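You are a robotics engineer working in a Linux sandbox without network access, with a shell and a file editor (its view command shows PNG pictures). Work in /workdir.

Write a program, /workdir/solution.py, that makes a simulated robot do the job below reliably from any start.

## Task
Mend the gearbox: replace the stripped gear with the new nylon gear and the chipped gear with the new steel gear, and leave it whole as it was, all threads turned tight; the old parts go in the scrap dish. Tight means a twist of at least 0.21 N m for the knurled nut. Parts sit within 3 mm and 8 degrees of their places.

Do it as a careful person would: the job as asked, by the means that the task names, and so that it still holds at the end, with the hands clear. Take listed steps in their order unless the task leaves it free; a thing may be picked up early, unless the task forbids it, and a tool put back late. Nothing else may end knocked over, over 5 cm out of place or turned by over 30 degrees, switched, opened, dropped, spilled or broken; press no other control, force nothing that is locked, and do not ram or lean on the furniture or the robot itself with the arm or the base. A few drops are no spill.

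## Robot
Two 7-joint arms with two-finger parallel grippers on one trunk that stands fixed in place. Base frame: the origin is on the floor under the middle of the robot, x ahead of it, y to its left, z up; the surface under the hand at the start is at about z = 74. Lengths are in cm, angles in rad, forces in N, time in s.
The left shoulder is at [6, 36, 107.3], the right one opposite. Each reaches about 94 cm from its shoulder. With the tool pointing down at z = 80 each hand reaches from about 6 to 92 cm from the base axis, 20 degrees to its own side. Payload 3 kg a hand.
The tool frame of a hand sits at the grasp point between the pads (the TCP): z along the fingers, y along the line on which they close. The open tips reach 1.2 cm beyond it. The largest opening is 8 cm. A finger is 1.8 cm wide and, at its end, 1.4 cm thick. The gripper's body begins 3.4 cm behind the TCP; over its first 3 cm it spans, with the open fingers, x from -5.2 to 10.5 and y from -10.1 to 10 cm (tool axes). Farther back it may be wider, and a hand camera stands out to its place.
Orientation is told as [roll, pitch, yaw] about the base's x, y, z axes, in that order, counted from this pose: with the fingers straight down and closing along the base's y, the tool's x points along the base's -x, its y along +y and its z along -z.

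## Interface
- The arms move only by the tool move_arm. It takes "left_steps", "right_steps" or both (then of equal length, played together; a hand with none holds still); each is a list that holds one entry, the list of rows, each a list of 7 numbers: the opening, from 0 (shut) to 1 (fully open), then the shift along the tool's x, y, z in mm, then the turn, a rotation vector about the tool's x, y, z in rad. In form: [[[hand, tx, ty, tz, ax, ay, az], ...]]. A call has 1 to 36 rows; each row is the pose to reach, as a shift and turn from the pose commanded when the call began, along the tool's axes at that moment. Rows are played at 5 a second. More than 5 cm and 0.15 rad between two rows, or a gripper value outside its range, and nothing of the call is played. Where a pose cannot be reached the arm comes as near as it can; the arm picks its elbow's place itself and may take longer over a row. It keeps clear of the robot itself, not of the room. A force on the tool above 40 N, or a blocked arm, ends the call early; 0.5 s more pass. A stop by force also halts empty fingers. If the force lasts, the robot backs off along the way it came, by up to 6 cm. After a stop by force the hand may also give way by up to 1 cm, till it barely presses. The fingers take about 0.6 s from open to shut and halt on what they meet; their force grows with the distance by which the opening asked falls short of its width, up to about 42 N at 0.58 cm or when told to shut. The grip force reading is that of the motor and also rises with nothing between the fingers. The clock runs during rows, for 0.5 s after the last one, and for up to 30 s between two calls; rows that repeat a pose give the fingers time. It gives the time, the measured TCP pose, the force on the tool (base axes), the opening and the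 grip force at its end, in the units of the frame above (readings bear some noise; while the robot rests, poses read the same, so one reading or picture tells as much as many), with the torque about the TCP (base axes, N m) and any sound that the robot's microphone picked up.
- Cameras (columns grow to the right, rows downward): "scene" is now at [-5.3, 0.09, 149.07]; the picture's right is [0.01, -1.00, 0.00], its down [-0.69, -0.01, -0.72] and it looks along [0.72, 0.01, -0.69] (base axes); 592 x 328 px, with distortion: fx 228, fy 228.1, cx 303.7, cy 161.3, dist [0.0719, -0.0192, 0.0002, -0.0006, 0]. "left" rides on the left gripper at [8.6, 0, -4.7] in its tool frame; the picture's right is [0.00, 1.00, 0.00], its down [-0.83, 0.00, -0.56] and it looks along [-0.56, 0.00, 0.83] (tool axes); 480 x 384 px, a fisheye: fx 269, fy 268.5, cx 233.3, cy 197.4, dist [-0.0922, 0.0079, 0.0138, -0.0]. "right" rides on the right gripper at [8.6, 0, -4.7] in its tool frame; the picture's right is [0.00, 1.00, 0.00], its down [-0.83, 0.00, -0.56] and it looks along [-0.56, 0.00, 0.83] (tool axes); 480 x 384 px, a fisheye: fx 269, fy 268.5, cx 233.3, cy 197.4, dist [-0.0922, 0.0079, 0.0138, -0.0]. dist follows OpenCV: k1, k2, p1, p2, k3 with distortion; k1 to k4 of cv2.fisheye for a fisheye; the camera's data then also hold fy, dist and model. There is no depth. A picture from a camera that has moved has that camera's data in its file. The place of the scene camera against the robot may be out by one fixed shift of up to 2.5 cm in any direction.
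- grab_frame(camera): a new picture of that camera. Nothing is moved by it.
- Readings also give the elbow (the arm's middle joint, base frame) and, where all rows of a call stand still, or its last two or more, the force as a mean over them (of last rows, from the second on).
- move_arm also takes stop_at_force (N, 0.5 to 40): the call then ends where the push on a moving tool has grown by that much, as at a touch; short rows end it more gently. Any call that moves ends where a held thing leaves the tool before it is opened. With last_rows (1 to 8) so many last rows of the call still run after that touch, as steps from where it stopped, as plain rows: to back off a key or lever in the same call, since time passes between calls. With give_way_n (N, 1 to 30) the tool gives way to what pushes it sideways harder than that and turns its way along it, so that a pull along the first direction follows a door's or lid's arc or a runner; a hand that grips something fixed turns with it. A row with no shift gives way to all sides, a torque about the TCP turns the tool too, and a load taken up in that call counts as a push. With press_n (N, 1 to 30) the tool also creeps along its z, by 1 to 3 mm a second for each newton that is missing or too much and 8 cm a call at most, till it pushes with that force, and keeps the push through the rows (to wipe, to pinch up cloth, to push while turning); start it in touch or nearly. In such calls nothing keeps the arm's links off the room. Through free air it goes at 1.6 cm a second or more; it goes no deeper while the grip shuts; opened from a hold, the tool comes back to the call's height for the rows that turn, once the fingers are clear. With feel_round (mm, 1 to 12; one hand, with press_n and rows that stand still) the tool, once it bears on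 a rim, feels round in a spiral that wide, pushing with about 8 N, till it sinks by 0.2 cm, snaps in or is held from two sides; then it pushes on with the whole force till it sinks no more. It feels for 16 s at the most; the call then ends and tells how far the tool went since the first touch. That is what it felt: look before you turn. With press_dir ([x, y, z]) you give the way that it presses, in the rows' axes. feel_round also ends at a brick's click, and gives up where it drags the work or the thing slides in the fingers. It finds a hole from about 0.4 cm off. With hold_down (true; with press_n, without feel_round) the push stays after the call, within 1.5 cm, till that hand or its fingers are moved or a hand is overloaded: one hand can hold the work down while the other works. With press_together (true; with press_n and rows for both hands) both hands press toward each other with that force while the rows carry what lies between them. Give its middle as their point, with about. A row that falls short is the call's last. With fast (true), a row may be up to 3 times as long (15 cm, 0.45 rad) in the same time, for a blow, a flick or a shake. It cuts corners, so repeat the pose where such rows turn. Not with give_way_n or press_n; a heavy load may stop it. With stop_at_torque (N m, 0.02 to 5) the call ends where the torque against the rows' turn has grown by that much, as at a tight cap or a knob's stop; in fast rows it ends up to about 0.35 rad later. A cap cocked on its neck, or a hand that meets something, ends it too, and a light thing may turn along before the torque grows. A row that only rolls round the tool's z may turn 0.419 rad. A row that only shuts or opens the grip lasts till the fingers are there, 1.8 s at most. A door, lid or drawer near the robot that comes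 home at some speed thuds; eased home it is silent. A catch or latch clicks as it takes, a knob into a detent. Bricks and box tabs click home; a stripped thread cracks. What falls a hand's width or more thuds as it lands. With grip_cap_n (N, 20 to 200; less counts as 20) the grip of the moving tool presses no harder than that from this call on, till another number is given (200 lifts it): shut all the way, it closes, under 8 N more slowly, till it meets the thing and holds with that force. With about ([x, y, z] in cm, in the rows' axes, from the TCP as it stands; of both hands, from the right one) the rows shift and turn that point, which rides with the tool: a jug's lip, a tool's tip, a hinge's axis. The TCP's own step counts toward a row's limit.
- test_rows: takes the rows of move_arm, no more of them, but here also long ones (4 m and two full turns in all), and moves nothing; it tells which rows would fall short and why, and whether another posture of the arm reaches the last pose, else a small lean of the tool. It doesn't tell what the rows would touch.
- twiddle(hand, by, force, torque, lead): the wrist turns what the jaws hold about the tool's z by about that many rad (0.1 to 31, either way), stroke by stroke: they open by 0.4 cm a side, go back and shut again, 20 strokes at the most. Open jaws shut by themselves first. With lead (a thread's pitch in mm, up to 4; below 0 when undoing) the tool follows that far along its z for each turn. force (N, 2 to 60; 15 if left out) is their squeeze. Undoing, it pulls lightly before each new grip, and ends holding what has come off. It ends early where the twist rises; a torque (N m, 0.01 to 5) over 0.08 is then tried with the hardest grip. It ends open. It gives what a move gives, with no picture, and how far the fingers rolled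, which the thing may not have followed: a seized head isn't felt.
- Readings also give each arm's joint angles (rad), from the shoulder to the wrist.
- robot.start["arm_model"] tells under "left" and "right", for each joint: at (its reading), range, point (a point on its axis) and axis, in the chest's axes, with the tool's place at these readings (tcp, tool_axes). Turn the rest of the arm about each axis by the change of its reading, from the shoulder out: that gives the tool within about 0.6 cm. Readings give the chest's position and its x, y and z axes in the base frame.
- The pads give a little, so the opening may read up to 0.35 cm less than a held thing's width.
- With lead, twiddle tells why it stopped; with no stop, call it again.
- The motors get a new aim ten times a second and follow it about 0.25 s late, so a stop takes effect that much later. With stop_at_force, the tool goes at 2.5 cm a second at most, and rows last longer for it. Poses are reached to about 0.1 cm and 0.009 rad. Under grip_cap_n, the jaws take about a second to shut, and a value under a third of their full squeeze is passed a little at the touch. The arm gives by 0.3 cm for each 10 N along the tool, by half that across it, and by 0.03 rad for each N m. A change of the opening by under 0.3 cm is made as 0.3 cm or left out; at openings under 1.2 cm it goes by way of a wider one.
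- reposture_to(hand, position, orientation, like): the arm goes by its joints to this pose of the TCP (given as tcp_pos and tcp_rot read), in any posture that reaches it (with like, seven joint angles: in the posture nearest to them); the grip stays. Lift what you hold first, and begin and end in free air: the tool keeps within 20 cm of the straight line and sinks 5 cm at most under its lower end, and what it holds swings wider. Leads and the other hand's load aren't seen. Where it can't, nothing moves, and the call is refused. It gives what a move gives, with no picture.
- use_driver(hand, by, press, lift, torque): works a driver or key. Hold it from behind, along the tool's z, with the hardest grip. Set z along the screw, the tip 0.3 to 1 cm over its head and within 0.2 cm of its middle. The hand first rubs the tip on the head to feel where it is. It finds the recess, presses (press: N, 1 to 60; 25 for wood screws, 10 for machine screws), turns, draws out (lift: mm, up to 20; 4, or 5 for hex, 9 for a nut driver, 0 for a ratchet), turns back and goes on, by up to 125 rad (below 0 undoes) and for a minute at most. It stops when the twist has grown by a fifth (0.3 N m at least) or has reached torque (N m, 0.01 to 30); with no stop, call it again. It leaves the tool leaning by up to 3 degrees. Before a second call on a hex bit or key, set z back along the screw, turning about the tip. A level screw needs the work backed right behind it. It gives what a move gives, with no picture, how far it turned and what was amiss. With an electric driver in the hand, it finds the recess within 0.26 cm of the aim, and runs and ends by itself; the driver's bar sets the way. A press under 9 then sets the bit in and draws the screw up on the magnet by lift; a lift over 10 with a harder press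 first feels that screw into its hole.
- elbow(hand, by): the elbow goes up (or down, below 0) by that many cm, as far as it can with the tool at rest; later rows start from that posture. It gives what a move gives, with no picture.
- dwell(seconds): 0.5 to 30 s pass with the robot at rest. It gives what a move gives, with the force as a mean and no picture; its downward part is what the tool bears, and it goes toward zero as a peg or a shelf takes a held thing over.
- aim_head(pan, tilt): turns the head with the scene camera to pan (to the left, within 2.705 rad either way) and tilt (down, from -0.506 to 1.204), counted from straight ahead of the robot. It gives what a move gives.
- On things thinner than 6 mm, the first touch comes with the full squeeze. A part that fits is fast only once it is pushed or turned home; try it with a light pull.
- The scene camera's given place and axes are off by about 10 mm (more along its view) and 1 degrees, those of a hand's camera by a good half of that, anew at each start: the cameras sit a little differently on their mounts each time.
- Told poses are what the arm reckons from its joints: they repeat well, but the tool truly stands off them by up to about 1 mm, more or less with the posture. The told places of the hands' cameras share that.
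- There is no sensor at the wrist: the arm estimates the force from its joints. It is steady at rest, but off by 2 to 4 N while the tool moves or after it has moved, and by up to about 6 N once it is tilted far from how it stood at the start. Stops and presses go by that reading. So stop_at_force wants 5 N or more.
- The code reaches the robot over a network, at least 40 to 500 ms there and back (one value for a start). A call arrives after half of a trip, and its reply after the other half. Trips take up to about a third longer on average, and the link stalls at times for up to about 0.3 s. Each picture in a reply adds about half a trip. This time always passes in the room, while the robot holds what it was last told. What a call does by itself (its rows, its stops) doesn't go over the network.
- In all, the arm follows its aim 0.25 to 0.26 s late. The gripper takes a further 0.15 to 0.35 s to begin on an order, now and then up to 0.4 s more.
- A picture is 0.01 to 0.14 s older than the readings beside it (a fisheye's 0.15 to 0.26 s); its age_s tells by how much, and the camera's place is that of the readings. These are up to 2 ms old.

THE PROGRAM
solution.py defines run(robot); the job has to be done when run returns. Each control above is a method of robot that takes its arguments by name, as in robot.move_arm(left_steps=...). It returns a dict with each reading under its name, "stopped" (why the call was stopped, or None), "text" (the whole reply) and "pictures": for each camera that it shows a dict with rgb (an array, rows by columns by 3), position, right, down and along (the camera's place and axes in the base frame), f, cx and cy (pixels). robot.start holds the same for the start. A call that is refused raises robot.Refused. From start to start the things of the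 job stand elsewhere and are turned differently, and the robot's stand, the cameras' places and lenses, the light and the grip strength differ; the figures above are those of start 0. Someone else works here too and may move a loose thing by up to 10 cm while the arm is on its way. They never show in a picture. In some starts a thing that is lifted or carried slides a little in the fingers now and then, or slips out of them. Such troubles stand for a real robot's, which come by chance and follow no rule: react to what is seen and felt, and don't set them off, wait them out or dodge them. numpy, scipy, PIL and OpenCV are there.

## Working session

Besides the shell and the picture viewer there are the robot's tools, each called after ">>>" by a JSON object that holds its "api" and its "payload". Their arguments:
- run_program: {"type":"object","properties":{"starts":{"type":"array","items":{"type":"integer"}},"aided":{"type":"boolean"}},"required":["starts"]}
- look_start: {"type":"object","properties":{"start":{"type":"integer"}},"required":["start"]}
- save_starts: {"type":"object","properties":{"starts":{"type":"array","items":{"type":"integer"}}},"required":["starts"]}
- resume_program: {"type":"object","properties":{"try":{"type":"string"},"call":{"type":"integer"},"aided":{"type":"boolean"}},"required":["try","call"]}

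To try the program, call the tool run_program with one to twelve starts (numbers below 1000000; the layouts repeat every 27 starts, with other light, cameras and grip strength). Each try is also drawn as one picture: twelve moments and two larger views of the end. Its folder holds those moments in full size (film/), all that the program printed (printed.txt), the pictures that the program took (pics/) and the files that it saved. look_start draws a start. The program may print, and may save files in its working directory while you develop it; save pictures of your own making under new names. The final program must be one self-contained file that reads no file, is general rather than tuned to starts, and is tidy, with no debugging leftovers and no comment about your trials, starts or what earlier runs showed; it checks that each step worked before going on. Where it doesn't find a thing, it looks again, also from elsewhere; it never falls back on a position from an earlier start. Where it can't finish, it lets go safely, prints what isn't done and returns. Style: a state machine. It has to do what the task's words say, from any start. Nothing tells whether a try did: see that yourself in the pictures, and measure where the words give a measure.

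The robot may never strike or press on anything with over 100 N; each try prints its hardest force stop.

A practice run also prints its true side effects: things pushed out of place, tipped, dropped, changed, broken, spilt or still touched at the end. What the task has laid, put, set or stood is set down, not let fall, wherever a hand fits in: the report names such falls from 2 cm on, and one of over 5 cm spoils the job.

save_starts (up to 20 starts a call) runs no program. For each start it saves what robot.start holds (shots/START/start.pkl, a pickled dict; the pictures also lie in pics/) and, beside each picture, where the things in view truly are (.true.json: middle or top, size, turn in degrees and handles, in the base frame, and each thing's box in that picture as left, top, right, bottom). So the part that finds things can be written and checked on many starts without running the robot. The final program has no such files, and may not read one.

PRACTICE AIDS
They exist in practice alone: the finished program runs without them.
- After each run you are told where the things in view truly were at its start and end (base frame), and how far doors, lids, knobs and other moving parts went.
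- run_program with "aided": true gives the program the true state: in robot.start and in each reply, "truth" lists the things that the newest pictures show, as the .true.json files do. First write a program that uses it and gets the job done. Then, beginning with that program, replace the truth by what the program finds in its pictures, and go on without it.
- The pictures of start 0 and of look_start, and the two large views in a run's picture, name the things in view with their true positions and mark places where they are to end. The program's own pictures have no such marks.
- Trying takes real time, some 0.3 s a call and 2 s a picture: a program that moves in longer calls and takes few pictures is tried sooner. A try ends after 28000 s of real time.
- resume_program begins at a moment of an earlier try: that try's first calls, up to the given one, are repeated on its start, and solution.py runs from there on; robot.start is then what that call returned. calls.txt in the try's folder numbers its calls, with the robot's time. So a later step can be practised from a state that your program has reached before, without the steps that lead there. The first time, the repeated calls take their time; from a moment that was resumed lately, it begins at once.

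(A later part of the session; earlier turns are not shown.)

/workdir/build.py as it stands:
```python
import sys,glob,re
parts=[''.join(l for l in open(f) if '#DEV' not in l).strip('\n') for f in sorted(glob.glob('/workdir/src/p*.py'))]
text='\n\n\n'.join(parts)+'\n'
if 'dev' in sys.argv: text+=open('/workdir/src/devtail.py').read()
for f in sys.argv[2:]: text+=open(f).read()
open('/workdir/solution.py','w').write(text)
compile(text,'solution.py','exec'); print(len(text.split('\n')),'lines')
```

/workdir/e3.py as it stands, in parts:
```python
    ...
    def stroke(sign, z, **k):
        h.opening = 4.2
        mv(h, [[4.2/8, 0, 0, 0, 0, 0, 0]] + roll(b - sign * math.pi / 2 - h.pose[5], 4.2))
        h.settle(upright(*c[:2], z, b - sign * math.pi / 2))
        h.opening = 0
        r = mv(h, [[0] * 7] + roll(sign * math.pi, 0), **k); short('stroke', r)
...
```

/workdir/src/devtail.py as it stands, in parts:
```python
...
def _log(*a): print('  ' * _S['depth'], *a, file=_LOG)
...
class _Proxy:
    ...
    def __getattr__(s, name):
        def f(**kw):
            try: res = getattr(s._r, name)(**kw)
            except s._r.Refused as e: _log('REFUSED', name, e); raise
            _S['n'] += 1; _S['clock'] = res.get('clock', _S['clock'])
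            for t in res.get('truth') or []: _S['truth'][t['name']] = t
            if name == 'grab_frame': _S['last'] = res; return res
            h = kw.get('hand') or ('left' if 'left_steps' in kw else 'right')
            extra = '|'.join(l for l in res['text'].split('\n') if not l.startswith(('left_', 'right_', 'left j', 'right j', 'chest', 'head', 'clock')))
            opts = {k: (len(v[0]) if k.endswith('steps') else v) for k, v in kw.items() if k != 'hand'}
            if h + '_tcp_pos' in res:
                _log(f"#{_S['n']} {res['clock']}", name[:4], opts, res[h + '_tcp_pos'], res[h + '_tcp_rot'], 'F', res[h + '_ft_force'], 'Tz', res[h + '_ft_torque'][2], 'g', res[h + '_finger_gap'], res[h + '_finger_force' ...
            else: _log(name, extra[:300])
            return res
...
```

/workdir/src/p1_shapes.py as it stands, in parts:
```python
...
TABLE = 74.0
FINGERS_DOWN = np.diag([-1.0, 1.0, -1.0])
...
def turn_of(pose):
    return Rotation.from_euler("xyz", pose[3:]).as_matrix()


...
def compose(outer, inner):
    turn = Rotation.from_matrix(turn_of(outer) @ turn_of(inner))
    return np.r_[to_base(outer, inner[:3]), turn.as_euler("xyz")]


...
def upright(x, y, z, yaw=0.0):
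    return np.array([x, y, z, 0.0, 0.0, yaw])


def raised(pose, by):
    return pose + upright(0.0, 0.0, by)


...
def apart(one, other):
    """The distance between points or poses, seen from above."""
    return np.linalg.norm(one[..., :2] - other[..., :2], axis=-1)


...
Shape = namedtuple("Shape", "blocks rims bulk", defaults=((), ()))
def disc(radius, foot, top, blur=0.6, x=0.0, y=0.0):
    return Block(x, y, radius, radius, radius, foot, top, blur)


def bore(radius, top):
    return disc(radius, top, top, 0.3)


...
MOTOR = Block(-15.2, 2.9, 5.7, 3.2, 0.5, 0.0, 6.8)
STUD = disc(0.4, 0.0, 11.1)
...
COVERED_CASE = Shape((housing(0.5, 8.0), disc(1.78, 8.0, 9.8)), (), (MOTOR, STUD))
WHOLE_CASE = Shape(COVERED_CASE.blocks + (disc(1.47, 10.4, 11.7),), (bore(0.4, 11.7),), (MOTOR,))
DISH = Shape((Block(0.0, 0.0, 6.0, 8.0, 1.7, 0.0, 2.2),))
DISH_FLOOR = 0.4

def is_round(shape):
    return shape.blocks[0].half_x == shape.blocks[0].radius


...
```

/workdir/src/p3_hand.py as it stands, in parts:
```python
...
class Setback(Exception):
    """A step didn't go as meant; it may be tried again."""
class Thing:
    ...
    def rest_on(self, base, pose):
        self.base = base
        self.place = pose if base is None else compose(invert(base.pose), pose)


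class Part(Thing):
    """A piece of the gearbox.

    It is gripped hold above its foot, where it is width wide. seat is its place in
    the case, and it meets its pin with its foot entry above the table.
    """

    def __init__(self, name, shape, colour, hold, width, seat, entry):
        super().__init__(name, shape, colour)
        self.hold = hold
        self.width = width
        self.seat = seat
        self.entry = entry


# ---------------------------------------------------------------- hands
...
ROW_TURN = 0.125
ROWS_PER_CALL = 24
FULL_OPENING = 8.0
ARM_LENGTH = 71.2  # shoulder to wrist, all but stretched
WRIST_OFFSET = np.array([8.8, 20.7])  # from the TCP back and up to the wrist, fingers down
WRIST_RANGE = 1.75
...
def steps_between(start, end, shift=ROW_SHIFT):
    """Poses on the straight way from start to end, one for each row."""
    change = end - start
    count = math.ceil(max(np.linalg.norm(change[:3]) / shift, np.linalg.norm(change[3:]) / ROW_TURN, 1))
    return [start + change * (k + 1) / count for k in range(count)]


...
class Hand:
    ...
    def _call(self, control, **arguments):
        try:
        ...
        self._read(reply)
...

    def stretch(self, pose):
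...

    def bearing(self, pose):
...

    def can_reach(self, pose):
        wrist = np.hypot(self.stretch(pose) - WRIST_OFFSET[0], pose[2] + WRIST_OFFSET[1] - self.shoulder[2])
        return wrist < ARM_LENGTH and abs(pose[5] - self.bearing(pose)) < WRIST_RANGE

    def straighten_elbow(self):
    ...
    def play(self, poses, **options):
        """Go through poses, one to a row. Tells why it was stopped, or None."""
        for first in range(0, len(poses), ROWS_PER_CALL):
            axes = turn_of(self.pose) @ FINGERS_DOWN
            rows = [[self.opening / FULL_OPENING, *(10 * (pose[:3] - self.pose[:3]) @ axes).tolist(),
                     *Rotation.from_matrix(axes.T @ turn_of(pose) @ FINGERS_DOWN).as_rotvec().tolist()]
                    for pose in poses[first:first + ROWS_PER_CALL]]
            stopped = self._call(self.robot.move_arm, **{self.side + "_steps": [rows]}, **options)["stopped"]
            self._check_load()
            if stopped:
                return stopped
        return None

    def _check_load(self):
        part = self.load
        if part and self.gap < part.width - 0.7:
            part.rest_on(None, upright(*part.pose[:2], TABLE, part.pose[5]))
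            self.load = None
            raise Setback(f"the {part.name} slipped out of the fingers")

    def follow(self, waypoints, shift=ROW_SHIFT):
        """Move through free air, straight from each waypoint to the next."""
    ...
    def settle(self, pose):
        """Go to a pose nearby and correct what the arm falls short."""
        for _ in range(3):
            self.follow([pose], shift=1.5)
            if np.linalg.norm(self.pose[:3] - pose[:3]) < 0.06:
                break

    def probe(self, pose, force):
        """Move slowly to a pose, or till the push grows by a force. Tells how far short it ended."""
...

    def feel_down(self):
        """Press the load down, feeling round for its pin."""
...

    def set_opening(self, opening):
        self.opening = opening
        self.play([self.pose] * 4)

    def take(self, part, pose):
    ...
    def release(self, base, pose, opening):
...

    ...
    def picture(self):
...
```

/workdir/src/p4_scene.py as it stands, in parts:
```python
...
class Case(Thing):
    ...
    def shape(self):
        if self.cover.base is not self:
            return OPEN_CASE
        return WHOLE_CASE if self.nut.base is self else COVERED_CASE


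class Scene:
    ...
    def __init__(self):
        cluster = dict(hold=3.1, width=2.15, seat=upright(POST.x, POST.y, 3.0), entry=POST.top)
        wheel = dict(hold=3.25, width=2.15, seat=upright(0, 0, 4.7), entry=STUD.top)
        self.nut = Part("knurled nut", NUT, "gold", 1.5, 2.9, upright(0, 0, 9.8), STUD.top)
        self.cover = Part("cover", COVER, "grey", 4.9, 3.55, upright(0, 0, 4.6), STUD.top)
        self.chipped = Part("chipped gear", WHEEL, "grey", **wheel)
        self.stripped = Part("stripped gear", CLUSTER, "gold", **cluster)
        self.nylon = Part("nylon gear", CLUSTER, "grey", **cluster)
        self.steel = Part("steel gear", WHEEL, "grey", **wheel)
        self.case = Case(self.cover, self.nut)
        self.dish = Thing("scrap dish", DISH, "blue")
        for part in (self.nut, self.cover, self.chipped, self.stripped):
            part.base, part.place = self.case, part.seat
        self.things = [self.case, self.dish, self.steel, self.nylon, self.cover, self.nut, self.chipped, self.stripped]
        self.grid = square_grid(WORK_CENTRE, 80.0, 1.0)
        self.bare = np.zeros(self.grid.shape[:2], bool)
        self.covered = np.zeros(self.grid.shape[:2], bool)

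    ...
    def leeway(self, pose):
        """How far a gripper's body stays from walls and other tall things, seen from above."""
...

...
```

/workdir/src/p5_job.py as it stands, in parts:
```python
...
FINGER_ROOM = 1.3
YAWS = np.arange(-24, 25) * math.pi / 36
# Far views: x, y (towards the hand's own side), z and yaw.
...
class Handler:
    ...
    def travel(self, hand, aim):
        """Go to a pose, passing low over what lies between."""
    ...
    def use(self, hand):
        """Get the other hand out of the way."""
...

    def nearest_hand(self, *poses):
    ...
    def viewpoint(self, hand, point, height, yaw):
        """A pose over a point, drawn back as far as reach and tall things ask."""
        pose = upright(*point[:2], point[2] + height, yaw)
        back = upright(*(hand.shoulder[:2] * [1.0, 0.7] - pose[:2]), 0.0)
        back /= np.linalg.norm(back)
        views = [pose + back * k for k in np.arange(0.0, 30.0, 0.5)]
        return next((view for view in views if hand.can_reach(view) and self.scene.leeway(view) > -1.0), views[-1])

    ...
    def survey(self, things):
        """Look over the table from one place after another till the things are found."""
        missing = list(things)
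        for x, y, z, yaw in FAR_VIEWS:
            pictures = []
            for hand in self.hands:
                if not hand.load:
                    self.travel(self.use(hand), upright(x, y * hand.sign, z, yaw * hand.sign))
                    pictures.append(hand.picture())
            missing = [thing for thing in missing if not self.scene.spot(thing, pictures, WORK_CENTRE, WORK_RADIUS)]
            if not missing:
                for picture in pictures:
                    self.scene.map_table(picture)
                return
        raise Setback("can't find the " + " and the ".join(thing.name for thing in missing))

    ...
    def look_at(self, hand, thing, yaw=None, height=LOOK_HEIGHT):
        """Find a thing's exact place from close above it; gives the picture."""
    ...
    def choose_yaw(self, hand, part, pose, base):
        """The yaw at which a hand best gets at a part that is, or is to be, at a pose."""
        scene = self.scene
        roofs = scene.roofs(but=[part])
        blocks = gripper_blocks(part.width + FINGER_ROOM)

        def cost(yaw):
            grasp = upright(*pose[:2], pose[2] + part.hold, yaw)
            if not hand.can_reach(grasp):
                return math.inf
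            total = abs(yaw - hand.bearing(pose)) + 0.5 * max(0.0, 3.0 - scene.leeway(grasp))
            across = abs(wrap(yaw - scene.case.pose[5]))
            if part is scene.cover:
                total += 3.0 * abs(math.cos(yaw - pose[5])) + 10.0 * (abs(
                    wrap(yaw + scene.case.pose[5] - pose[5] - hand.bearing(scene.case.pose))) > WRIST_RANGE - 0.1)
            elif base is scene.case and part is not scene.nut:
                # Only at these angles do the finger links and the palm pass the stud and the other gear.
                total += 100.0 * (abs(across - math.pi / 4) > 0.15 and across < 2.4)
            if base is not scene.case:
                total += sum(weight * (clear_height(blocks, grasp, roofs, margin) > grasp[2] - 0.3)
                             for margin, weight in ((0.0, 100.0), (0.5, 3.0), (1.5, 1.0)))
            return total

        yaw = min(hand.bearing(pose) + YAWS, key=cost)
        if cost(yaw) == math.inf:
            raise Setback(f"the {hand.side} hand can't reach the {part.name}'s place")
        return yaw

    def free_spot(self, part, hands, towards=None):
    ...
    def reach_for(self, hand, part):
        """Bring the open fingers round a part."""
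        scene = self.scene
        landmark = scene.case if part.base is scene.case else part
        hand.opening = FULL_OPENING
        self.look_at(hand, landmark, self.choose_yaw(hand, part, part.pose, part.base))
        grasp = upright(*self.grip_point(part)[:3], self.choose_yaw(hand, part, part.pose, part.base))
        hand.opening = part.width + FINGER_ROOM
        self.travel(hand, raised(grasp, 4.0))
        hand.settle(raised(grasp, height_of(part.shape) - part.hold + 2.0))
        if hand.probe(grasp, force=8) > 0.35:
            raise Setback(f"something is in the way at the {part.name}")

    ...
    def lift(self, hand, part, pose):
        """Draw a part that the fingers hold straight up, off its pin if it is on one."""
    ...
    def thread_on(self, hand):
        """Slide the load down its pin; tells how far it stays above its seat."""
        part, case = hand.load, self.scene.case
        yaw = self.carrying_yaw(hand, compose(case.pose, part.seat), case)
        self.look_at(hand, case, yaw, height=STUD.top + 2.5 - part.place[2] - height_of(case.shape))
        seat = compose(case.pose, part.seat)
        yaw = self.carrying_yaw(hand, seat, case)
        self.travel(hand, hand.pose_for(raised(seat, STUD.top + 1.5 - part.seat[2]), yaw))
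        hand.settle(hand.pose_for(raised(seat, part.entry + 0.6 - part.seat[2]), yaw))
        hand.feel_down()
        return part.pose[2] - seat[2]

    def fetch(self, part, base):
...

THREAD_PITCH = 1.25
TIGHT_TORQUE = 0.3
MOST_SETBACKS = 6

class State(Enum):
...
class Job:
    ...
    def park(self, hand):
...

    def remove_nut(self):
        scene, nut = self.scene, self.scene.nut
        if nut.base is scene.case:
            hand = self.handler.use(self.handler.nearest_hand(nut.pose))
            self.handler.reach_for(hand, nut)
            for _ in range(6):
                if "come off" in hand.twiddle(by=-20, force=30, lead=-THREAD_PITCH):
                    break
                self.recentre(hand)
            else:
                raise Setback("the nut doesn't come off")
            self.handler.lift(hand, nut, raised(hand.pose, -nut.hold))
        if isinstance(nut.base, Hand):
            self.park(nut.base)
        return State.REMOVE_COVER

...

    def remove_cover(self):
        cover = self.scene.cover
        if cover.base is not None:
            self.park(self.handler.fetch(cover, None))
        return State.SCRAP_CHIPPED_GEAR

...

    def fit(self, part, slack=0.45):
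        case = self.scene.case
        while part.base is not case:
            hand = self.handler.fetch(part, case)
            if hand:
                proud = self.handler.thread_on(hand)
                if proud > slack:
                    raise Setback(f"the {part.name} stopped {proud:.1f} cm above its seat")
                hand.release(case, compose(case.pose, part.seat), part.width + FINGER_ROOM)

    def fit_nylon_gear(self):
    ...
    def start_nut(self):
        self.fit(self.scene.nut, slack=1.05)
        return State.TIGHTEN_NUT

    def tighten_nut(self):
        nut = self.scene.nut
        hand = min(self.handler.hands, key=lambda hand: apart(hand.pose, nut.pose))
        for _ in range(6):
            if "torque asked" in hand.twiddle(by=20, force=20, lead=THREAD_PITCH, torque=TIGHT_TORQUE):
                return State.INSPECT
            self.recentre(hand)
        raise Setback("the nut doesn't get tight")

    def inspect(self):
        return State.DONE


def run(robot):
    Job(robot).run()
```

```bash
cd /workdir && cut -c1-220 runs/022_start5/printed.txt | paste -sd' ' | sed 's/stroke/\nstroke/g; s/    truth//g' | sed "s/('gear', //; s/('knur', //" | cut -c1-250
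```

```text
stroke 58.8 [79.73, -13.43, 85.39] [-0.002, 0.004, 1.875] F [-3.2, -4.3, -1.8] T -0.03 g 2.94  [37, -31, 117]  [[75.1, -7.2, 79.6], -48.0, 0), [79.7, -13.4, 84.8], 132.0, 0)] 
stroke 69.2 [79.76, -13.48, 85.4] [0.0, 0.003, 1.873] F [1.8, -6.4, -2.0] T 0.03 g 2.94  [37, -31, 117]  [[75.1, -7.2, 79.6], -48.0, 0), [79.7, -13.4, 84.9], -48.0, 0)] 
stroke 79.7 [79.74, -13.43, 85.5] [-0.002, 0.003, 1.876] F [-1.6, -4.8, 0.2] T -0.04 g 2.94  [37, -31, 117]  [[75.1, -7.2, 79.6], -48.0, 0), [79.7, -13.4, 84.9], 133.0, 0)] 
stroke 88.8 [79.73, -13.45, 85.57] [0.0, 0.007, 1.873] F [-0.4, -5.9, -3.1] T -0.08 g 2.94  [36, -31, 118]  [[75.1, -7.3, 79.6], -48.0, 0), [79.7, -13.5, 85.0], -47.0, 0)] 
stroke 97.5 [79.73, -13.48, 85.64] [-0.003, 0.004, 1.869] F [-0.6, -3.9, -1.1] T -0.02 g 2.94  [36, -30, 118]  [[75.1, -7.3, 79.6], -48.0, 0), [79.7, -13.5, 85.1], 132.0, 0)] 
stroke 105.9 [79.73, -13.43, 85.71] [-0.002, 0.0, 1.873] F [-0.4, -3.3, 0.5] T 0.01 g 2.94  [37, -30, 118]  [[75.1, -7.3, 79.6], -48.0, 0), [79.7, -13.5, 85.1], -47.0, 0)] 
stroke 114.7 [79.76, -13.54, 85.75] [0.0, 0.005, 1.873] F [1.2, -6.5, -2.3] T 0.01 g 2.94  [37, -30, 118]  [[75.1, -7.3, 79.6], -48.0, 0), [79.7, -13.5, 85.2], 133.0, 0)] 
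stroke 123.1 [79.74, -13.45, 85.8] [0.0, 0.005, 1.873] F [-2.6, -4.9, -0.3] T -0.04 g 2.94  [36, -30, 118]  [[75.1, -7.3, 79.6], -48.0, 0), [79.7, -13.5, 85.2], -47.0, 0)] 
stroke 132.4 [79.73, -13.47, 85.85] [-0.002, 0.0, 1.874] F [-1.7, -5.4, -2.1] T 0.01 g 2.94  [36, -30, 118]  [[75.1, -7.3, 79.6], -48.0, 0), [79.7, -13.5, 85.3], 133.0, 0)]   pull 0.0 
stroke 145.8 [79.72, -13.5, 85.94] [-0.002, 0.003, 1.876] F [-2.9, -4.9, -0.2] T 0.05 g 2.94  [36, -30, 118]  [[75.1, -7.3, 79.6], -48.0, 0), [79.7, -13.5, 85.4], -47.0, 0)]   pull 0.01 
stroke 156.4 [79.75, -13.49, 85.95] [-0.003, 0.004, 1.88] F [-3.4, -5.7, -0.1] T -0.01 g 2.97  [36, -30, 118]  [[75.1, -7.3, 79.6], -48.0, 0), [79.7, -13.5, 85.4], 133.0, 0)]   pull 0.0 
stroke 169.6 [79.7, -13.52, 86.02] [0.002, 0.005, 1.878] F [-1.9, -6.0, -1.1] T 0.12 g 2.94  [36, -30, 118]  [[75.1, -7.3, 79.6], -48.0, 0), [79.7, -13.4, 85.5], -47.0, 0)]   pull 0.83  [('gear', [75.1, -7.3, 79.6], -48.0, 0), ('knur', [79.6, -13.3, 
stroke 188.6 [79.68, -13.57, 85.95] [0.004, 0.0, -1.284] F [-2.9, -8.7, -1.9] T 0.02 g 2.94  [35, -25, 118]  [[75.1, -7.3, 79.6], -48.0, 0), [79.6, -13.5, 85.4], 130.0, 0)] 
stroke 197.7 [79.76, -13.53, 85.88] [0.007, 0.002, -1.285] F [-5.2, -9.9, -2.8] T 0.0 g 2.97  [35, -25, 118]  [[75.1, -7.3, 79.6], -48.0, 0), [79.7, -13.5, 85.4], -50.0, 0)] 
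stroke 206.8 [79.73, -13.49, 85.84] [0.002, 0.0, -1.283] F [2.3, -4.3, -1.8] T 0.11 g 2.97  [35, -25, 118]  [[75.1, -7.3, 79.6], -48.0, 0), [79.7, -13.5, 85.3], 129.0, 0)] 
stroke 215.5 [79.74, -13.48, 85.81] [0.0, 0.0, -1.283] F [-2.5, -8.7, -2.5] T 0.01 g 2.9  [35, -25, 118]  [[75.1, -7.3, 79.6], -48.0, 0), [79.7, -13.5, 85.2], -52.0, 0)] 
stroke 225.0 [79.73, -13.49, 85.7] [0.004, 0.0, -1.279] F [-2.6, -6.3, -3.3] T -0.06 g 2.94  [35, -25, 118]  [[75.1, -7.2, 79.6], -48.0, 0), [79.7, -13.5, 85.2], 128.0, 0)] 
stroke 235.7 [79.75, -13.51, 85.7] [-0.002, -0.002, -1.276] F [2.1, -4.8, -2.9] T 0.01 g 2.87  [35, -25, 118]  [[75.1, -7.2, 79.6], -48.0, 0), [79.7, -13.5, 85.1], -55.0, 0)] 
stroke 245.7 [79.75, -13.47, 85.58] [-0.003, -0.004, -1.272] F [-1.4, -3.4, -0.6] T -0.07 g 2.87  [35, -25, 118]  [[75.1, -7.2, 79.6], -48.0, 0), [79.7, -13.5, 85.0], 124.0, 0)] 
stroke 255.8 [79.76, -13.53, 85.51] [0.0, 0.0, -1.281] F [0.9, -4.9, -2.2] T -0.06 g 2.9  [35, -25, 118]  [[75.1, -7.2, 79.6], -48.0, 0), [79.7, -13.5, 85.0], -57.0, 0)] 
stroke 264.6 [79.74, -13.48, 85.43] [0.009, 0.0, -1.281] F [-6.4, -5.2, -1.7] T 0.03 g 2.9  [35, -25, 118]  [[75.2, -7.2, 79.6], -48.0, 0), [79.7, -13.5, 84.9], 123.0, 0)] 
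stroke 275.1 [79.76, -13.54, 85.45] [0.002, -0.003, -1.274] F [-3.1, -6.1, -1.1] T -0.09 g 2.87  [35, -25, 118]  [[75.1, -7.2, 79.6], -48.0, 0), [79.7, -13.5, 84.9], -58.0, 0)] 
stroke 284.7 [79.73, -13.51, 85.34] [0.001, 0.0, -1.277] F [0.0, -8.4, -0.7] T -0.09 g 2.87  [35, -25, 118]  [[75.1, -7.2, 79.6], -48.0, 0), [79.7, -13.5, 84.8], 122.0, 0)] 
stroke 295.1 [79.75, -13.55, 85.26] [0.0, 0.003, -1.273] F [3.0, -4.6, -0.8] T 0.08 g 2.9  [35, -25, 118]  [[75.1, -7.3, 79.6], -48.0, 0), [79.7, -13.5, 84.7], -58.0, 0)] 
stroke 304.6 [79.65, -13.45, 85.3] [0.0, -0.002, -1.271] F [-5.7, -6.9, -2.7] T 0.2 g 2.94  [35, -25, 118]  [[75.1, -7.3, 79.6], -48.0, 0), [79.6, -13.5, 84.7], -71.0, 0)] 
stroke 314.1 [79.63, -13.43, 85.34] [0.0, -0.002, -1.272] F [-8.5, -8.5, 0.2] T 0.22 g 2.94  [35, -25, 118]  [[75.1, -7.3, 79.6], -48.0, 0), [79.6, -13.5, 84.7], -73.0, 0)] 
stroke 326.3 [79.59, -13.47, 85.33] [0.0, 0.0, -1.267] F [-7.7, -6.2, 0.6] T 0.21 g 2.94  [35, -25, 118]  [[75.1, -7.3, 79.6], -49.0, 0), [79.6, -13.6, 84.7], -74.0, 0)]
```

```bash
cd /workdir && python3 - <<'E'
import re
def sub(f, a, b, n=1):
    s = open(f).read(); assert a in s, (f, a); open(f, 'w').write(s.replace(a, b, n))
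h='src/p3_hand.py'
sub(h,'''ARM_LENGTH = 71.2  # shoulder to wrist, all but stretched''','''ARM_LENGTH = 71.8  # shoulder to wrist, stretched''')
sub(h,'''ROWS_PER_CALL = 24''','''ROW_ROLL = 0.4
ROWS_PER_CALL = 24''')
sub(h,'''    def can_reach(self, pose):
        wrist = np.hypot(self.stretch(pose) - WRIST_OFFSET[0], pose[2] + WRIST_OFFSET[1] - self.shoulder[2])
        return wrist < ARM_LENGTH and abs(pose[5] - self.bearing(pose)) < WRIST_RANGE
''','''    def spare_reach(self, pose):
        return ARM_LENGTH - math.hypot(self.stretch(pose) - WRIST_OFFSET[0],
                                       pose[2] + WRIST_OFFSET[1] - self.shoulder[2])
''')
sub(h,'''            rows = [[self.opening / FULL_OPENING, *(10 * (pose[:3] - self.pose[:3]) @ axes).tolist(),
                     *Rotation.from_matrix(axes.T @ turn_of(pose) @ FINGERS_DOWN).as_rotvec().tolist()]
                    for pose in poses[first:first + ROWS_PER_CALL]]
            stopped = self._call(self.robot.move_arm, **{self.side + "_steps": [rows]}, **options)["stopped"]
            self._check_load()
            if stopped:
                return stopped
        return None

    def _check_load(self):
        part = self.load
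        if part and self.gap < part.width - 0.7:
            part.rest_on(None, upright(*part.pose[:2], TABLE, part.pose[5]))
            self.load = None
            raise Setback(f"the {part.name} slipped out of the fingers")
''','''            stopped = self._move([[*(10 * (pose[:3] - self.pose[:3]) @ axes),
                                   *Rotation.from_matrix(axes.T @ turn_of(pose) @ FINGERS_DOWN).as_rotvec()]
                                  for pose in poses[first:first + ROWS_PER_CALL]], **options)
            if stopped:
                return stopped
        return None

    def _move(self, steps, **options):
        rows = [[float(value) for value in (self.opening / FULL_OPENING, *step)] for step in steps]
        stopped = self._call(self.robot.move_arm, **{self.side + "_steps": [rows]}, **options)["stopped"]
        part = self.load
        if part and self.gap < part.width - 0.7:
            part.rest_on(None, upright(*part.pose[:2], TABLE, part.pose[5]))
            self.load = None
            raise Setback(f"the {part.name} slipped out of the fingers")
        return stopped

    def roll_to(self, yaw):
        """Turn quickly about the tool's own axis."""
        angle = self.pose[5] - yaw
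        angles = np.linspace(0.0, angle, math.ceil(abs(angle) / ROW_ROLL) + 1)
        self._move([[0, 0, 0, 0, 0, angle] for angle in angles])
''')
sub(h,'''        for _ in range(3):
            self.follow([pose], shift=1.5)
            if np.linalg.norm(self.pose[:3] - pose[:3]) < 0.06:
                break
''','''        for _ in range(3):
            self.follow([pose], shift=1.5)
            if apart(self.pose, pose) < 0.09:
                break
''')
sub(h,'''    def set_opening(self, opening):
        self.opening = opening
        self.play([self.pose] * 4)
''','''    def wiggle_down(self, angle, force):
        """Press the load down, turning it to and fro."""
        swing = angle * np.sin(np.linspace(0.0, 2 * math.pi, 21))
        self.play([self.pose + upright(0, 0, 0, turn) for turn in swing], press_n=force)

    def set_opening(self, opening):
        self.opening = opening
        self.play([self.pose] * 3)

    def twist(self, readings):
        """The torque about the vertical, as a mean over readings."""
        return np.mean([self._call(self.robot.dwell, seconds=0.5)[self.side + "_ft_torque"][2]
                        for _ in range(readings)])
''')
s=open(h).read()
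s=re.sub(r'    def twiddle\(self.*?return stopped or ""\n\n','',s,flags=re.S); open(h,'w').write(s)

p='src/p1_shapes.py'
sub(p,'''WHOLE_CASE = Shape(COVERED_CASE.blocks + (disc(1.47, 10.4, 11.7),), (bore(0.4, 11.7),), (MOTOR,))
''','')
sub(p,'''def is_round(shape):''','''def whole_case(nut_foot):
    return Shape(COVERED_CASE.blocks + (disc(1.47, nut_foot + 0.6, nut_foot + 1.9),),
                 (bore(0.4, nut_foot + 1.9),), (MOTOR,))


def is_round(shape):''')
c='src/p4_scene.py'
sub(c,'''        return WHOLE_CASE if self.nut.base is self else COVERED_CASE''','''        return whole_case(round(self.nut.place[2], 1)) if self.nut.base is self else COVERED_CASE''')

j='src/p5_job.py'
sub(j,'''if hand.can_reach(view) and self.scene.leeway(view) > -1.0), views[-1])''','''if hand.spare_reach(view) > 0.7 and self.scene.leeway(view) > -1.0),
                    views[-1])''')
sub(j,'''            if not hand.can_reach(grasp):
                return math.inf
''','')
sub(j,'''        yaw = min(hand.bearing(pose) + YAWS, key=cost)
        if cost(yaw) == math.inf:
            raise Setback(f"the {hand.side} hand can't reach the {part.name}'s place")
        return yaw
''','''        return min(hand.bearing(pose) + YAWS, key=cost)
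''')
sub(j,'''YAWS = np.arange(-24, 25) * math.pi / 36''','''YAWS = np.linspace(-WRIST_RANGE, WRIST_RANGE, 41)''')
sub(j,'''        hand.opening = part.width + FINGER_ROOM
        self.travel(hand, raised(grasp, 4.0))''','''        if hand.spare_reach(grasp) < 0.0:
            raise Setback(f"the {part.name} is out of reach")
        hand.opening = part.width + FINGER_ROOM
        self.travel(hand, raised(grasp, 4.0))''')
sub(j,'''                    self.travel(self.use(hand), upright(x, y * hand.sign, z, yaw * hand.sign))
                    pictures.append(hand.picture())
''','''                    for view in (upright(x, y * hand.sign, z, yaw * hand.sign), hand.home):
                        self.travel(self.use(hand), view)
                        pictures.append(hand.picture())
''')
sub(j,'''        hand.feel_down()
        return part.pose[2] - seat[2]
''','''        for attempt in range(4):
            proud = part.pose[2] - seat[2]
            if attempt == 0:
                hand.probe(raised(hand.pose, -proud - 0.8), force=7)
            elif part.pose[2] > TABLE + part.entry - 0.3:
                hand.feel_down()
            else:
                hand.wiggle_down(0.05 if part is self.scene.cover else 0.15, 8 * attempt)
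            if part.pose[2] - seat[2] < part.rest + 0.2:
                break
        return part.pose[2] - seat[2] - part.rest
''')
s=open(j).read()
a=s.index('    def remove_nut(self):'); b=s.index('    def remove_cover(self):')
s=s[:a]+'''    def stroke(self, hand, way, **options):
        """Wind the open hand back, grip the nut and turn it: undo it for way 1, tighten it for -1."""
        nut = self.scene.nut
        start = upright(*nut.pose[:2], TABLE + nut.seat[2] + TURNING_HOLD, hand.bearing(nut.pose) - way * STROKE / 2)
        hand.set_opening(nut.width + FINGER_ROOM)
        hand.roll_to(start[5])
        hand.settle(start)
        hand.set_opening(0.0)
        if abs(hand.gap - nut.width) > 0.4:
            raise Setback("the fingers missed the nut")
        end = hand.pose + upright(0, 0, 0.1 * way, STROKE * way)
        return hand.play(steps_between(hand.pose, end), **options)

    def remove_nut(self):
        scene, nut = self.scene, self.scene.nut
        if nut.base is scene.case:
            hand = self.handler.use(self.handler.nearest_hand(nut.pose))
            self.handler.reach_for(hand, nut)
            for _ in range(MOST_STROKES):
                self.stroke(hand, 1)
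                height = hand.pose[2]
                if hand.probe(raised(hand.pose, 0.7), force=8) < 0.3:
                    break
            else:
                raise Setback("the nut doesn't come off")
            nut.place = raised(nut.seat, nut.rest + hand.pose[2] - height)
            self.handler.lift(hand, nut, nut.pose)
        if isinstance(nut.base, Hand):
            self.park(nut.base)
        return State.REMOVE_COVER

'''+s[b:]
a=s.index('    def tighten_nut(self):'); b=s.index('    def inspect(self):')
s=s[:a]+'''    def tighten_nut(self):
        nut = self.scene.nut
        hand = self.handler.use(self.handler.nearest_hand(nut.pose))
        self.handler.reach_for(hand, nut)
        for _ in range(MOST_STROKES):
            if self.stroke(hand, -1, stop_at_torque=STOP_TORQUE):
                twist = hand.twist(10)
                hand.set_opening(nut.width + FINGER_ROOM)
                twist -= hand.twist(2)
                print(f"twist {twist:.2f}")
                if twist > TIGHT_TORQUE:
                    nut.place = nut.seat
                    return State.INSPECT
        raise Setback("the nut doesn't get tight")

'''+s[b:]
s=s.replace('''THREAD_PITCH = 1.25
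TIGHT_TORQUE = 0.3
''','''STROKE = 2.9
MOST_STROKES = 24
TURNING_HOLD = 2.05  # the TCP's height over the nut's seat: the pads cover the nut all along its thread
STOP_TORQUE = 0.33
TIGHT_TORQUE = 0.27
''')
s=s.replace('''    def fit(self, part, slack=0.45):''','''    def fit(self, part):''').replace('''                if proud > slack:
                    raise Setback(f"the {part.name} stopped {proud:.1f} cm above its seat")
                hand.release(case, compose(case.pose, part.seat), part.width + FINGER_ROOM)
''','''                if abs(proud) > 0.45:
                    raise Setback(f"the {part.name} stopped {proud:+.1f} cm off its seat")
                hand.release(case, compose(case.pose, raised(part.seat, part.rest)), part.width + FINGER_ROOM)
                self.handler.look_at(hand, case, hand.pose[5])
''').replace("self.fit(self.scene.nut, slack=1.05)","self.fit(self.scene.nut)")
s=s.replace('''    def inspect(self):
''','''    def inspect(self):
        for thing in (self.scene.case, self.scene.dish):
            self.handler.look_at(self.handler.use(self.handler.nearest_hand(thing.pose)), thing)
''')
open(j,'w').write(s)
sub(h,'''    the case, and it meets its pin with its foot entry above the table.
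    """

    def __init__(self, name, shape, colour, hold, width, seat, entry):''','''    the case, and it meets its pin with its foot entry above the table. Slid down the pin,
    it comes to a stop rest above its seat.
    """

    def __init__(self, name, shape, colour, hold, width, seat, entry, rest=0.0):''')
sub(h,'''        self.entry = entry
''','''        self.entry = entry
        self.rest = rest
''')
sub(c,'upright(0, 0, 9.8), STUD.top)','upright(0, 0, 9.8), STUD.top, rest=0.7)')
d='src/devtail.py'
sub(d,"            h = kw.get('hand') or ('left' if 'left_steps' in kw else 'right')\n","            if name == 'dwell': _log('dwell', res['left_ft_torque'][2], res['right_ft_torque'][2]); return res\n            h = kw.get('hand') or ('left' if 'left_steps' in kw else 'right')\n")
sub(d,"'right j', 'chest'","'right j', 'stops so', 'chest'")
E
cat > lg.sh <<'E'
#!/bin/bash
# compact log: lg.sh RUN [from-state-regex] [width]
grep -v "move {'[a-z_]*': [0-9]*} \|choose_yaw\|^ *dwell" runs/$1/log.txt | awk -v p="${2:-survey}" '$0~p{f=1} f' | sed "s/stopped in row \([0-9]*\) ([a-z]* hand): /r\1:/; s/the force on the tool changed by as much as was asked.*/force/; s/'[a-z]*_steps': //; s/stop_at_//; s/ \+/ /g; s/; the commanded.*//" | cut -c1-${3:-220}
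E
chmod +x lg.sh; python3 build.py dev
```

```text
1334 lines
```

>>> {"api": "run_program", "payload": {"starts": [13,1,2,3], "aided": true}}

```text
start 13: the program ran to its end; ended at 3847 s after 2756 calls; force stops 0; side effects: none; picture: runs/023_start13/film.png
truly, at the start (base frame, cm): gear case middle [74.3, 5.9, 79.6], turned -62.0 degrees; nylon gear middle [55.6, 31.7, 75.9], turned -111.0 degrees; steel gear middle [79.5, 36.6, 75.4], turned -101.0 degrees; gearbox cover middle [76.5, 0.6, 81.2], turned -62.0 degrees; knurled nut middle [77.2, -1.2, 84.7], turned -62.0 degrees; scrap top [68.0, -18.0, 74.4], turned -90.0 degrees; scrap dish middle [68.0, -18.0, 75.1], turned -90.0 degrees
truly, at the end (base frame, cm): gear case middle [74.3, 5.9, 79.6], turned -63.0 degrees; nylon gear middle [75.1, 2.8, 78.9], turned -169.0 degrees; steel gear middle [77.1, -1.2, 80.1], turned -164.0 degrees; gearbox cover middle [76.5, 0.6, 81.2], turned -63.0 degrees; knurled nut middle [77.1, -1.2, 84.7], turned -9.0 degrees; stripped gear middle [70.9, -20.1, 76.3], turned -84.0 degrees; chipped gear middle [65.1, -17.9, 75.8], turned -36.0 degrees; scrap top [68.0, -18.0, 74.4], turned -90.0 degrees
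SCRAP_STRIPPED_GEAR: the gear case has moved out of reach
twist 0.03
twist -0.06
twist -0.07
twist 0.06
twist 0.07
twist 0.03
twist 0.10
twist 0.06
twist 0.08
twist 0.03
twist 0.08
TIGHTEN_NUT: the nut doesn't get tight
twist 0.17
twist 0.02
twist 0.06
twist 0.05
twist -0.04
twist 0.09
twist -0.01
twist 0.02
twist 0.05
twist 0.11
twist 0.07
twist 0.07
twist 0.07
twist 0.04
twist 0.09
twist 0.06
twist 0.10
twist 0.12
twist 0.07
twist -0.00
twist 0.08
twist 0.04
twist 0.09
twist 0.13
TIGHTEN_NUT: the nut doesn't get tight
twist 0.06
twist 0.07
twist 0.05
twist 0.05
twist -0.02
twist 0.12
twist 0.05
twist 0.04
twist 0.10
twist 0.07
twist 0.01
twist 0.07
twist 0.07
twist 0.11
twist 0.10
twist 0.06
twist 0.08
twist 0.06
twist 0.09
twist -0.04
twist -0.02
twist -0.01
twist 0.06
twist 0.08
TIGHTEN_NUT: the nut doesn't get tight
twist 0.07
twist 0.06
twist 0.08
twist 0.04
twist 0.18
twist 0.16
twist 0.00
twist -0.01
twist 0.12
twist 0.11
twist 0.07
twist 0.10
twist 0.06
twist 0.04
twist 0.04
twist 0.05
twist 0.13
twist -0.02
twist 0.09
twist -0.00
twist 0.03
twist -0.19
twist 0.16
twist 0.13
TIGHTEN_NUT: the nut doesn't get tight
twist 0.07
twist 0.06
twist 0.10
twist 0.05
twist 0.07
twist 0.07
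twist 0.02
twist 0.09
twist 0.07
twist 0.15
twist 0.04
twist 0.12
twist 0.05
twist 0.09
twist 0.07
twist 0.08
twist 0.15
twist 0.10
twist 0.08
twist 0.12
twist 0.02
twist 0.02
twist 0.09
twist 0.05
TIGHTEN_NUT: the nut doesn't get tight
twist -0.03
twist 0.09
twist 0.06
twist 0.11
twist 0.05
twist 0.08
twist 0.03
twist 0.23
twist 0.16
twist 0.01
twist 0.10
twist 0.12
twist 0.04
twist 0.05
twist 0.07
twist 0.09
twist 0.03
twist 0.11
twist 0.04
twist 0.06
twist 0.11
twist 0.03
twist 0.05
twist 0.05
TIGHTEN_NUT: the nut doesn't get tight
Not done: TIGHTEN_NUT, INSPECT

start 1: the program ran to its end; ended at 1060 s after 693 calls; force stops 0; side effects: none; picture: runs/023_start1/film.png
truly, at the start (base frame, cm): gear case middle [69.2, -6.1, 79.6], turned -113.0 degrees; nylon gear middle [58.7, 15.2, 75.9], turned -125.0 degrees; steel gear middle [67.5, 23.9, 75.4], turned -85.0 degrees; gearbox cover middle [66.6, -11.3, 81.2], turned -113.0 degrees; knurled nut middle [65.5, -12.9, 84.7], turned -113.0 degrees; scrap top [68.0, -33.0, 74.4], turned -90.0 degrees; scrap dish middle [68.0, -33.0, 75.1], turned -90.0 degrees
truly, at the end (base frame, cm): gear case middle [69.2, -6.2, 79.6], turned -113.0 degrees; nylon gear middle [67.3, -8.8, 78.9], turned -139.0 degrees; steel gear middle [65.5, -13.0, 80.1], turned -135.0 degrees; gearbox cover middle [66.6, -11.3, 81.2], turned -113.0 degrees; knurled nut middle [65.5, -13.0, 84.7], turned -58.0 degrees; stripped gear middle [71.0, -35.3, 76.3], turned -140.0 degrees; chipped gear middle [64.7, -33.1, 75.8], turned -134.0 degrees; scrap top [68.0, -33.0, 74.4], turned -90.0 degrees; scrap dish middle [68.0, -33.0, 75.1], turned -90.0 degrees
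twist -0.03
twist 0.01
twist -0.10
twist -0.02
twist -0.08
twist 0.07
twist 0.12
twist 0.03
twist 0.04
twist 0.13
twist 0.07
TIGHTEN_NUT: the nut doesn't get tight
twist 0.07
twist 0.13
twist 0.13
twist 0.16
twist 0.20
twist 0.15
twist 0.18
twist 0.20
twist 0.29
The gearbox is mended.

start 2: the program ran to its end; ended at 726 s after 338 calls; force stops 0; side effects: gb nut is still touched; picture: runs/023_start2/film.png
truly, at the start (base frame, cm): gear case middle [71.3, 2.0, 79.6], turned -129.0 degrees; nylon gear middle [57.9, 23.0, 75.9], turned -93.0 degrees; steel gear middle [80.2, 33.5, 75.4], turned -103.0 degrees; gearbox cover middle [67.3, -2.2, 81.2], turned -129.0 degrees; knurled nut middle [65.8, -3.4, 84.7], turned -129.0 degrees; scrap top [68.0, -23.0, 74.4], turned -90.0 degrees; scrap dish middle [68.0, -23.0, 75.1], turned -90.0 degrees; leaflet middle [99.1, 14.2, 87.3], turned -97.0 degrees
truly, at the end (base frame, cm): gear case middle [70.8, 1.6, 79.6], turned -131.0 degrees; nylon gear middle [68.1, -0.3, 78.9], turned -70.0 degrees; steel gear middle [65.2, -3.7, 80.1], turned -92.0 degrees; gearbox cover middle [66.7, -2.4, 81.2], turned -131.0 degrees; knurled nut middle [54.9, 7.0, 75.0], turned 66.0 degrees; stripped gear middle [71.3, -25.2, 76.3], turned -153.0 degrees; chipped gear middle [64.9, -23.0, 75.8], turned -146.0 degrees; scrap top [68.0, -23.0, 74.4], turned -90.0 degrees; scrap dish middle [68.0, -23.0, 75.1], turned -90.0 degrees; leaflet middle [99.1, 14.2, 87.3], turned -97.0 degrees
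START_NUT: the fingers missed the knurled nut
START_NUT: can't get a steady look at the gear case
START_NUT: the knurled nut stopped +0.7 cm off its seat
START_NUT: can't get a steady look at the gear case
START_NUT: the knurled nut stopped +0.7 cm off its seat
START_NUT: can't get a steady look at the gear case
clearing up: something is in the way under the knurled nut
clearing up: something is in the way under the knurled nut
clearing up: something is in the way under the knurled nut
Not done: START_NUT, TIGHTEN_NUT, INSPECT

start 3: the program ran to its end; ended at 3790 s after 2746 calls; force stops 0; side effects: none; picture: runs/023_start3/film.png
truly, at the start (base frame, cm): gear case middle [77.0, 11.5, 79.6], turned -127.0 degrees; nylon gear middle [53.0, 13.5, 75.9], turned -130.0 degrees; steel gear middle [72.8, 29.2, 75.4], turned -105.0 degrees; gearbox cover middle [73.1, 7.2, 81.2], turned -127.0 degrees; knurled nut middle [71.7, 5.9, 84.7], turned -127.0 degrees; scrap top [69.7, -17.6, 74.4], turned -125.0 degrees; scrap dish middle [69.7, -17.6, 75.1], turned -125.0 degrees
truly, at the end (base frame, cm): gear case middle [76.4, 11.3, 79.6], turned -135.0 degrees; gearbox cover middle [72.1, 7.5, 81.2], turned -135.0 degrees; knurled nut middle [70.5, 6.4, 84.7], turned -79.0 degrees; stripped gear middle [71.1, -21.2, 76.3], turned 148.0 degrees; chipped gear middle [67.3, -15.8, 75.8], turned 155.0 degrees; scrap top [69.7, -17.6, 74.4], turned -125.0 degrees
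FIT_COVER: the fingers missed the cover
twist -0.03
twist -0.03
twist -0.08
twist -0.04
twist -0.05
twist -0.11
twist -0.02
twist -0.03
twist -0.02
twist -0.10
twist -0.06
TIGHTEN_NUT: the nut doesn't get tight
twist -0.10
twist 0.01
twist -0.08
twist -0.03
twist -0.08
twist 0.13
twist 0.16
twist 0.22
twist 0.23
twist 0.22
twist 0.23
twist 0.10
twist 0.18
twist 0.13
twist 0.17
twist 0.17
twist 0.11
twist 0.14
twist 0.05
twist 0.11
twist 0.08
twist 0.12
twist 0.12
twist 0.14
TIGHTEN_NUT: the nut doesn't get tight
twist 0.05
twist 0.05
twist -0.02
twist 0.00
twist 0.06
twist -0.00
twist -0.03
twist 0.01
twist 0.00
twist 0.01
twist -0.00
twist 0.03
twist -0.01
twist -0.02
twist -0.02
twist 0.01
twist 0.01
twist 0.00
twist 0.02
twist 0.00
twist 0.02
twist -0.02
twist 0.02
twist 0.04
TIGHTEN_NUT: the nut doesn't get tight
twist 0.03
twist 0.01
twist 0.06
twist 0.00
twist 0.03
twist 0.03
twist 0.04
twist -0.00
twist 0.01
twist -0.00
twist 0.02
twist 0.00
twist 0.01
twist -0.01
twist 0.00
twist 0.00
twist -0.01
twist -0.04
twist 0.02
twist 0.00
twist -0.01
twist 0.02
twist 0.03
twist 0.03
TIGHTEN_NUT: the nut doesn't get tight
twist 0.02
twist -0.04
twist 0.03
twist 0.06
twist -0.01
twist 0.03
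twist -0.04
twist 0.01
twist 0.03
twist -0.01
twist 0.03
twist -0.02
twist -0.02
twist 0.02
twist -0.01
twist 0.07
twist 0.02
twist -0.02
twist 0.02
twist -0.01
twist 0.00
twist 0.02
twist -0.01
twist 0.01
TIGHTEN_NUT: the nut doesn't get tight
twist 0.01
twist -0.04
twist -0.02
twist -0.01
twist 0.02
twist 0.00
twist -0.02
twist 0.00
twist 0.01
twist -0.02
twist -0.02
twist 0.02
twist 0.02
twist 0.08
twist -0.02
twist -0.01
twist -0.01
twist 0.01
twist -0.02
twist -0.03
twist 0.00
twist -0.00
twist 0.03
twist -0.04
TIGHTEN_NUT: the nut doesn't get tight
Not done: TIGHTEN_NUT, INSPECT
```

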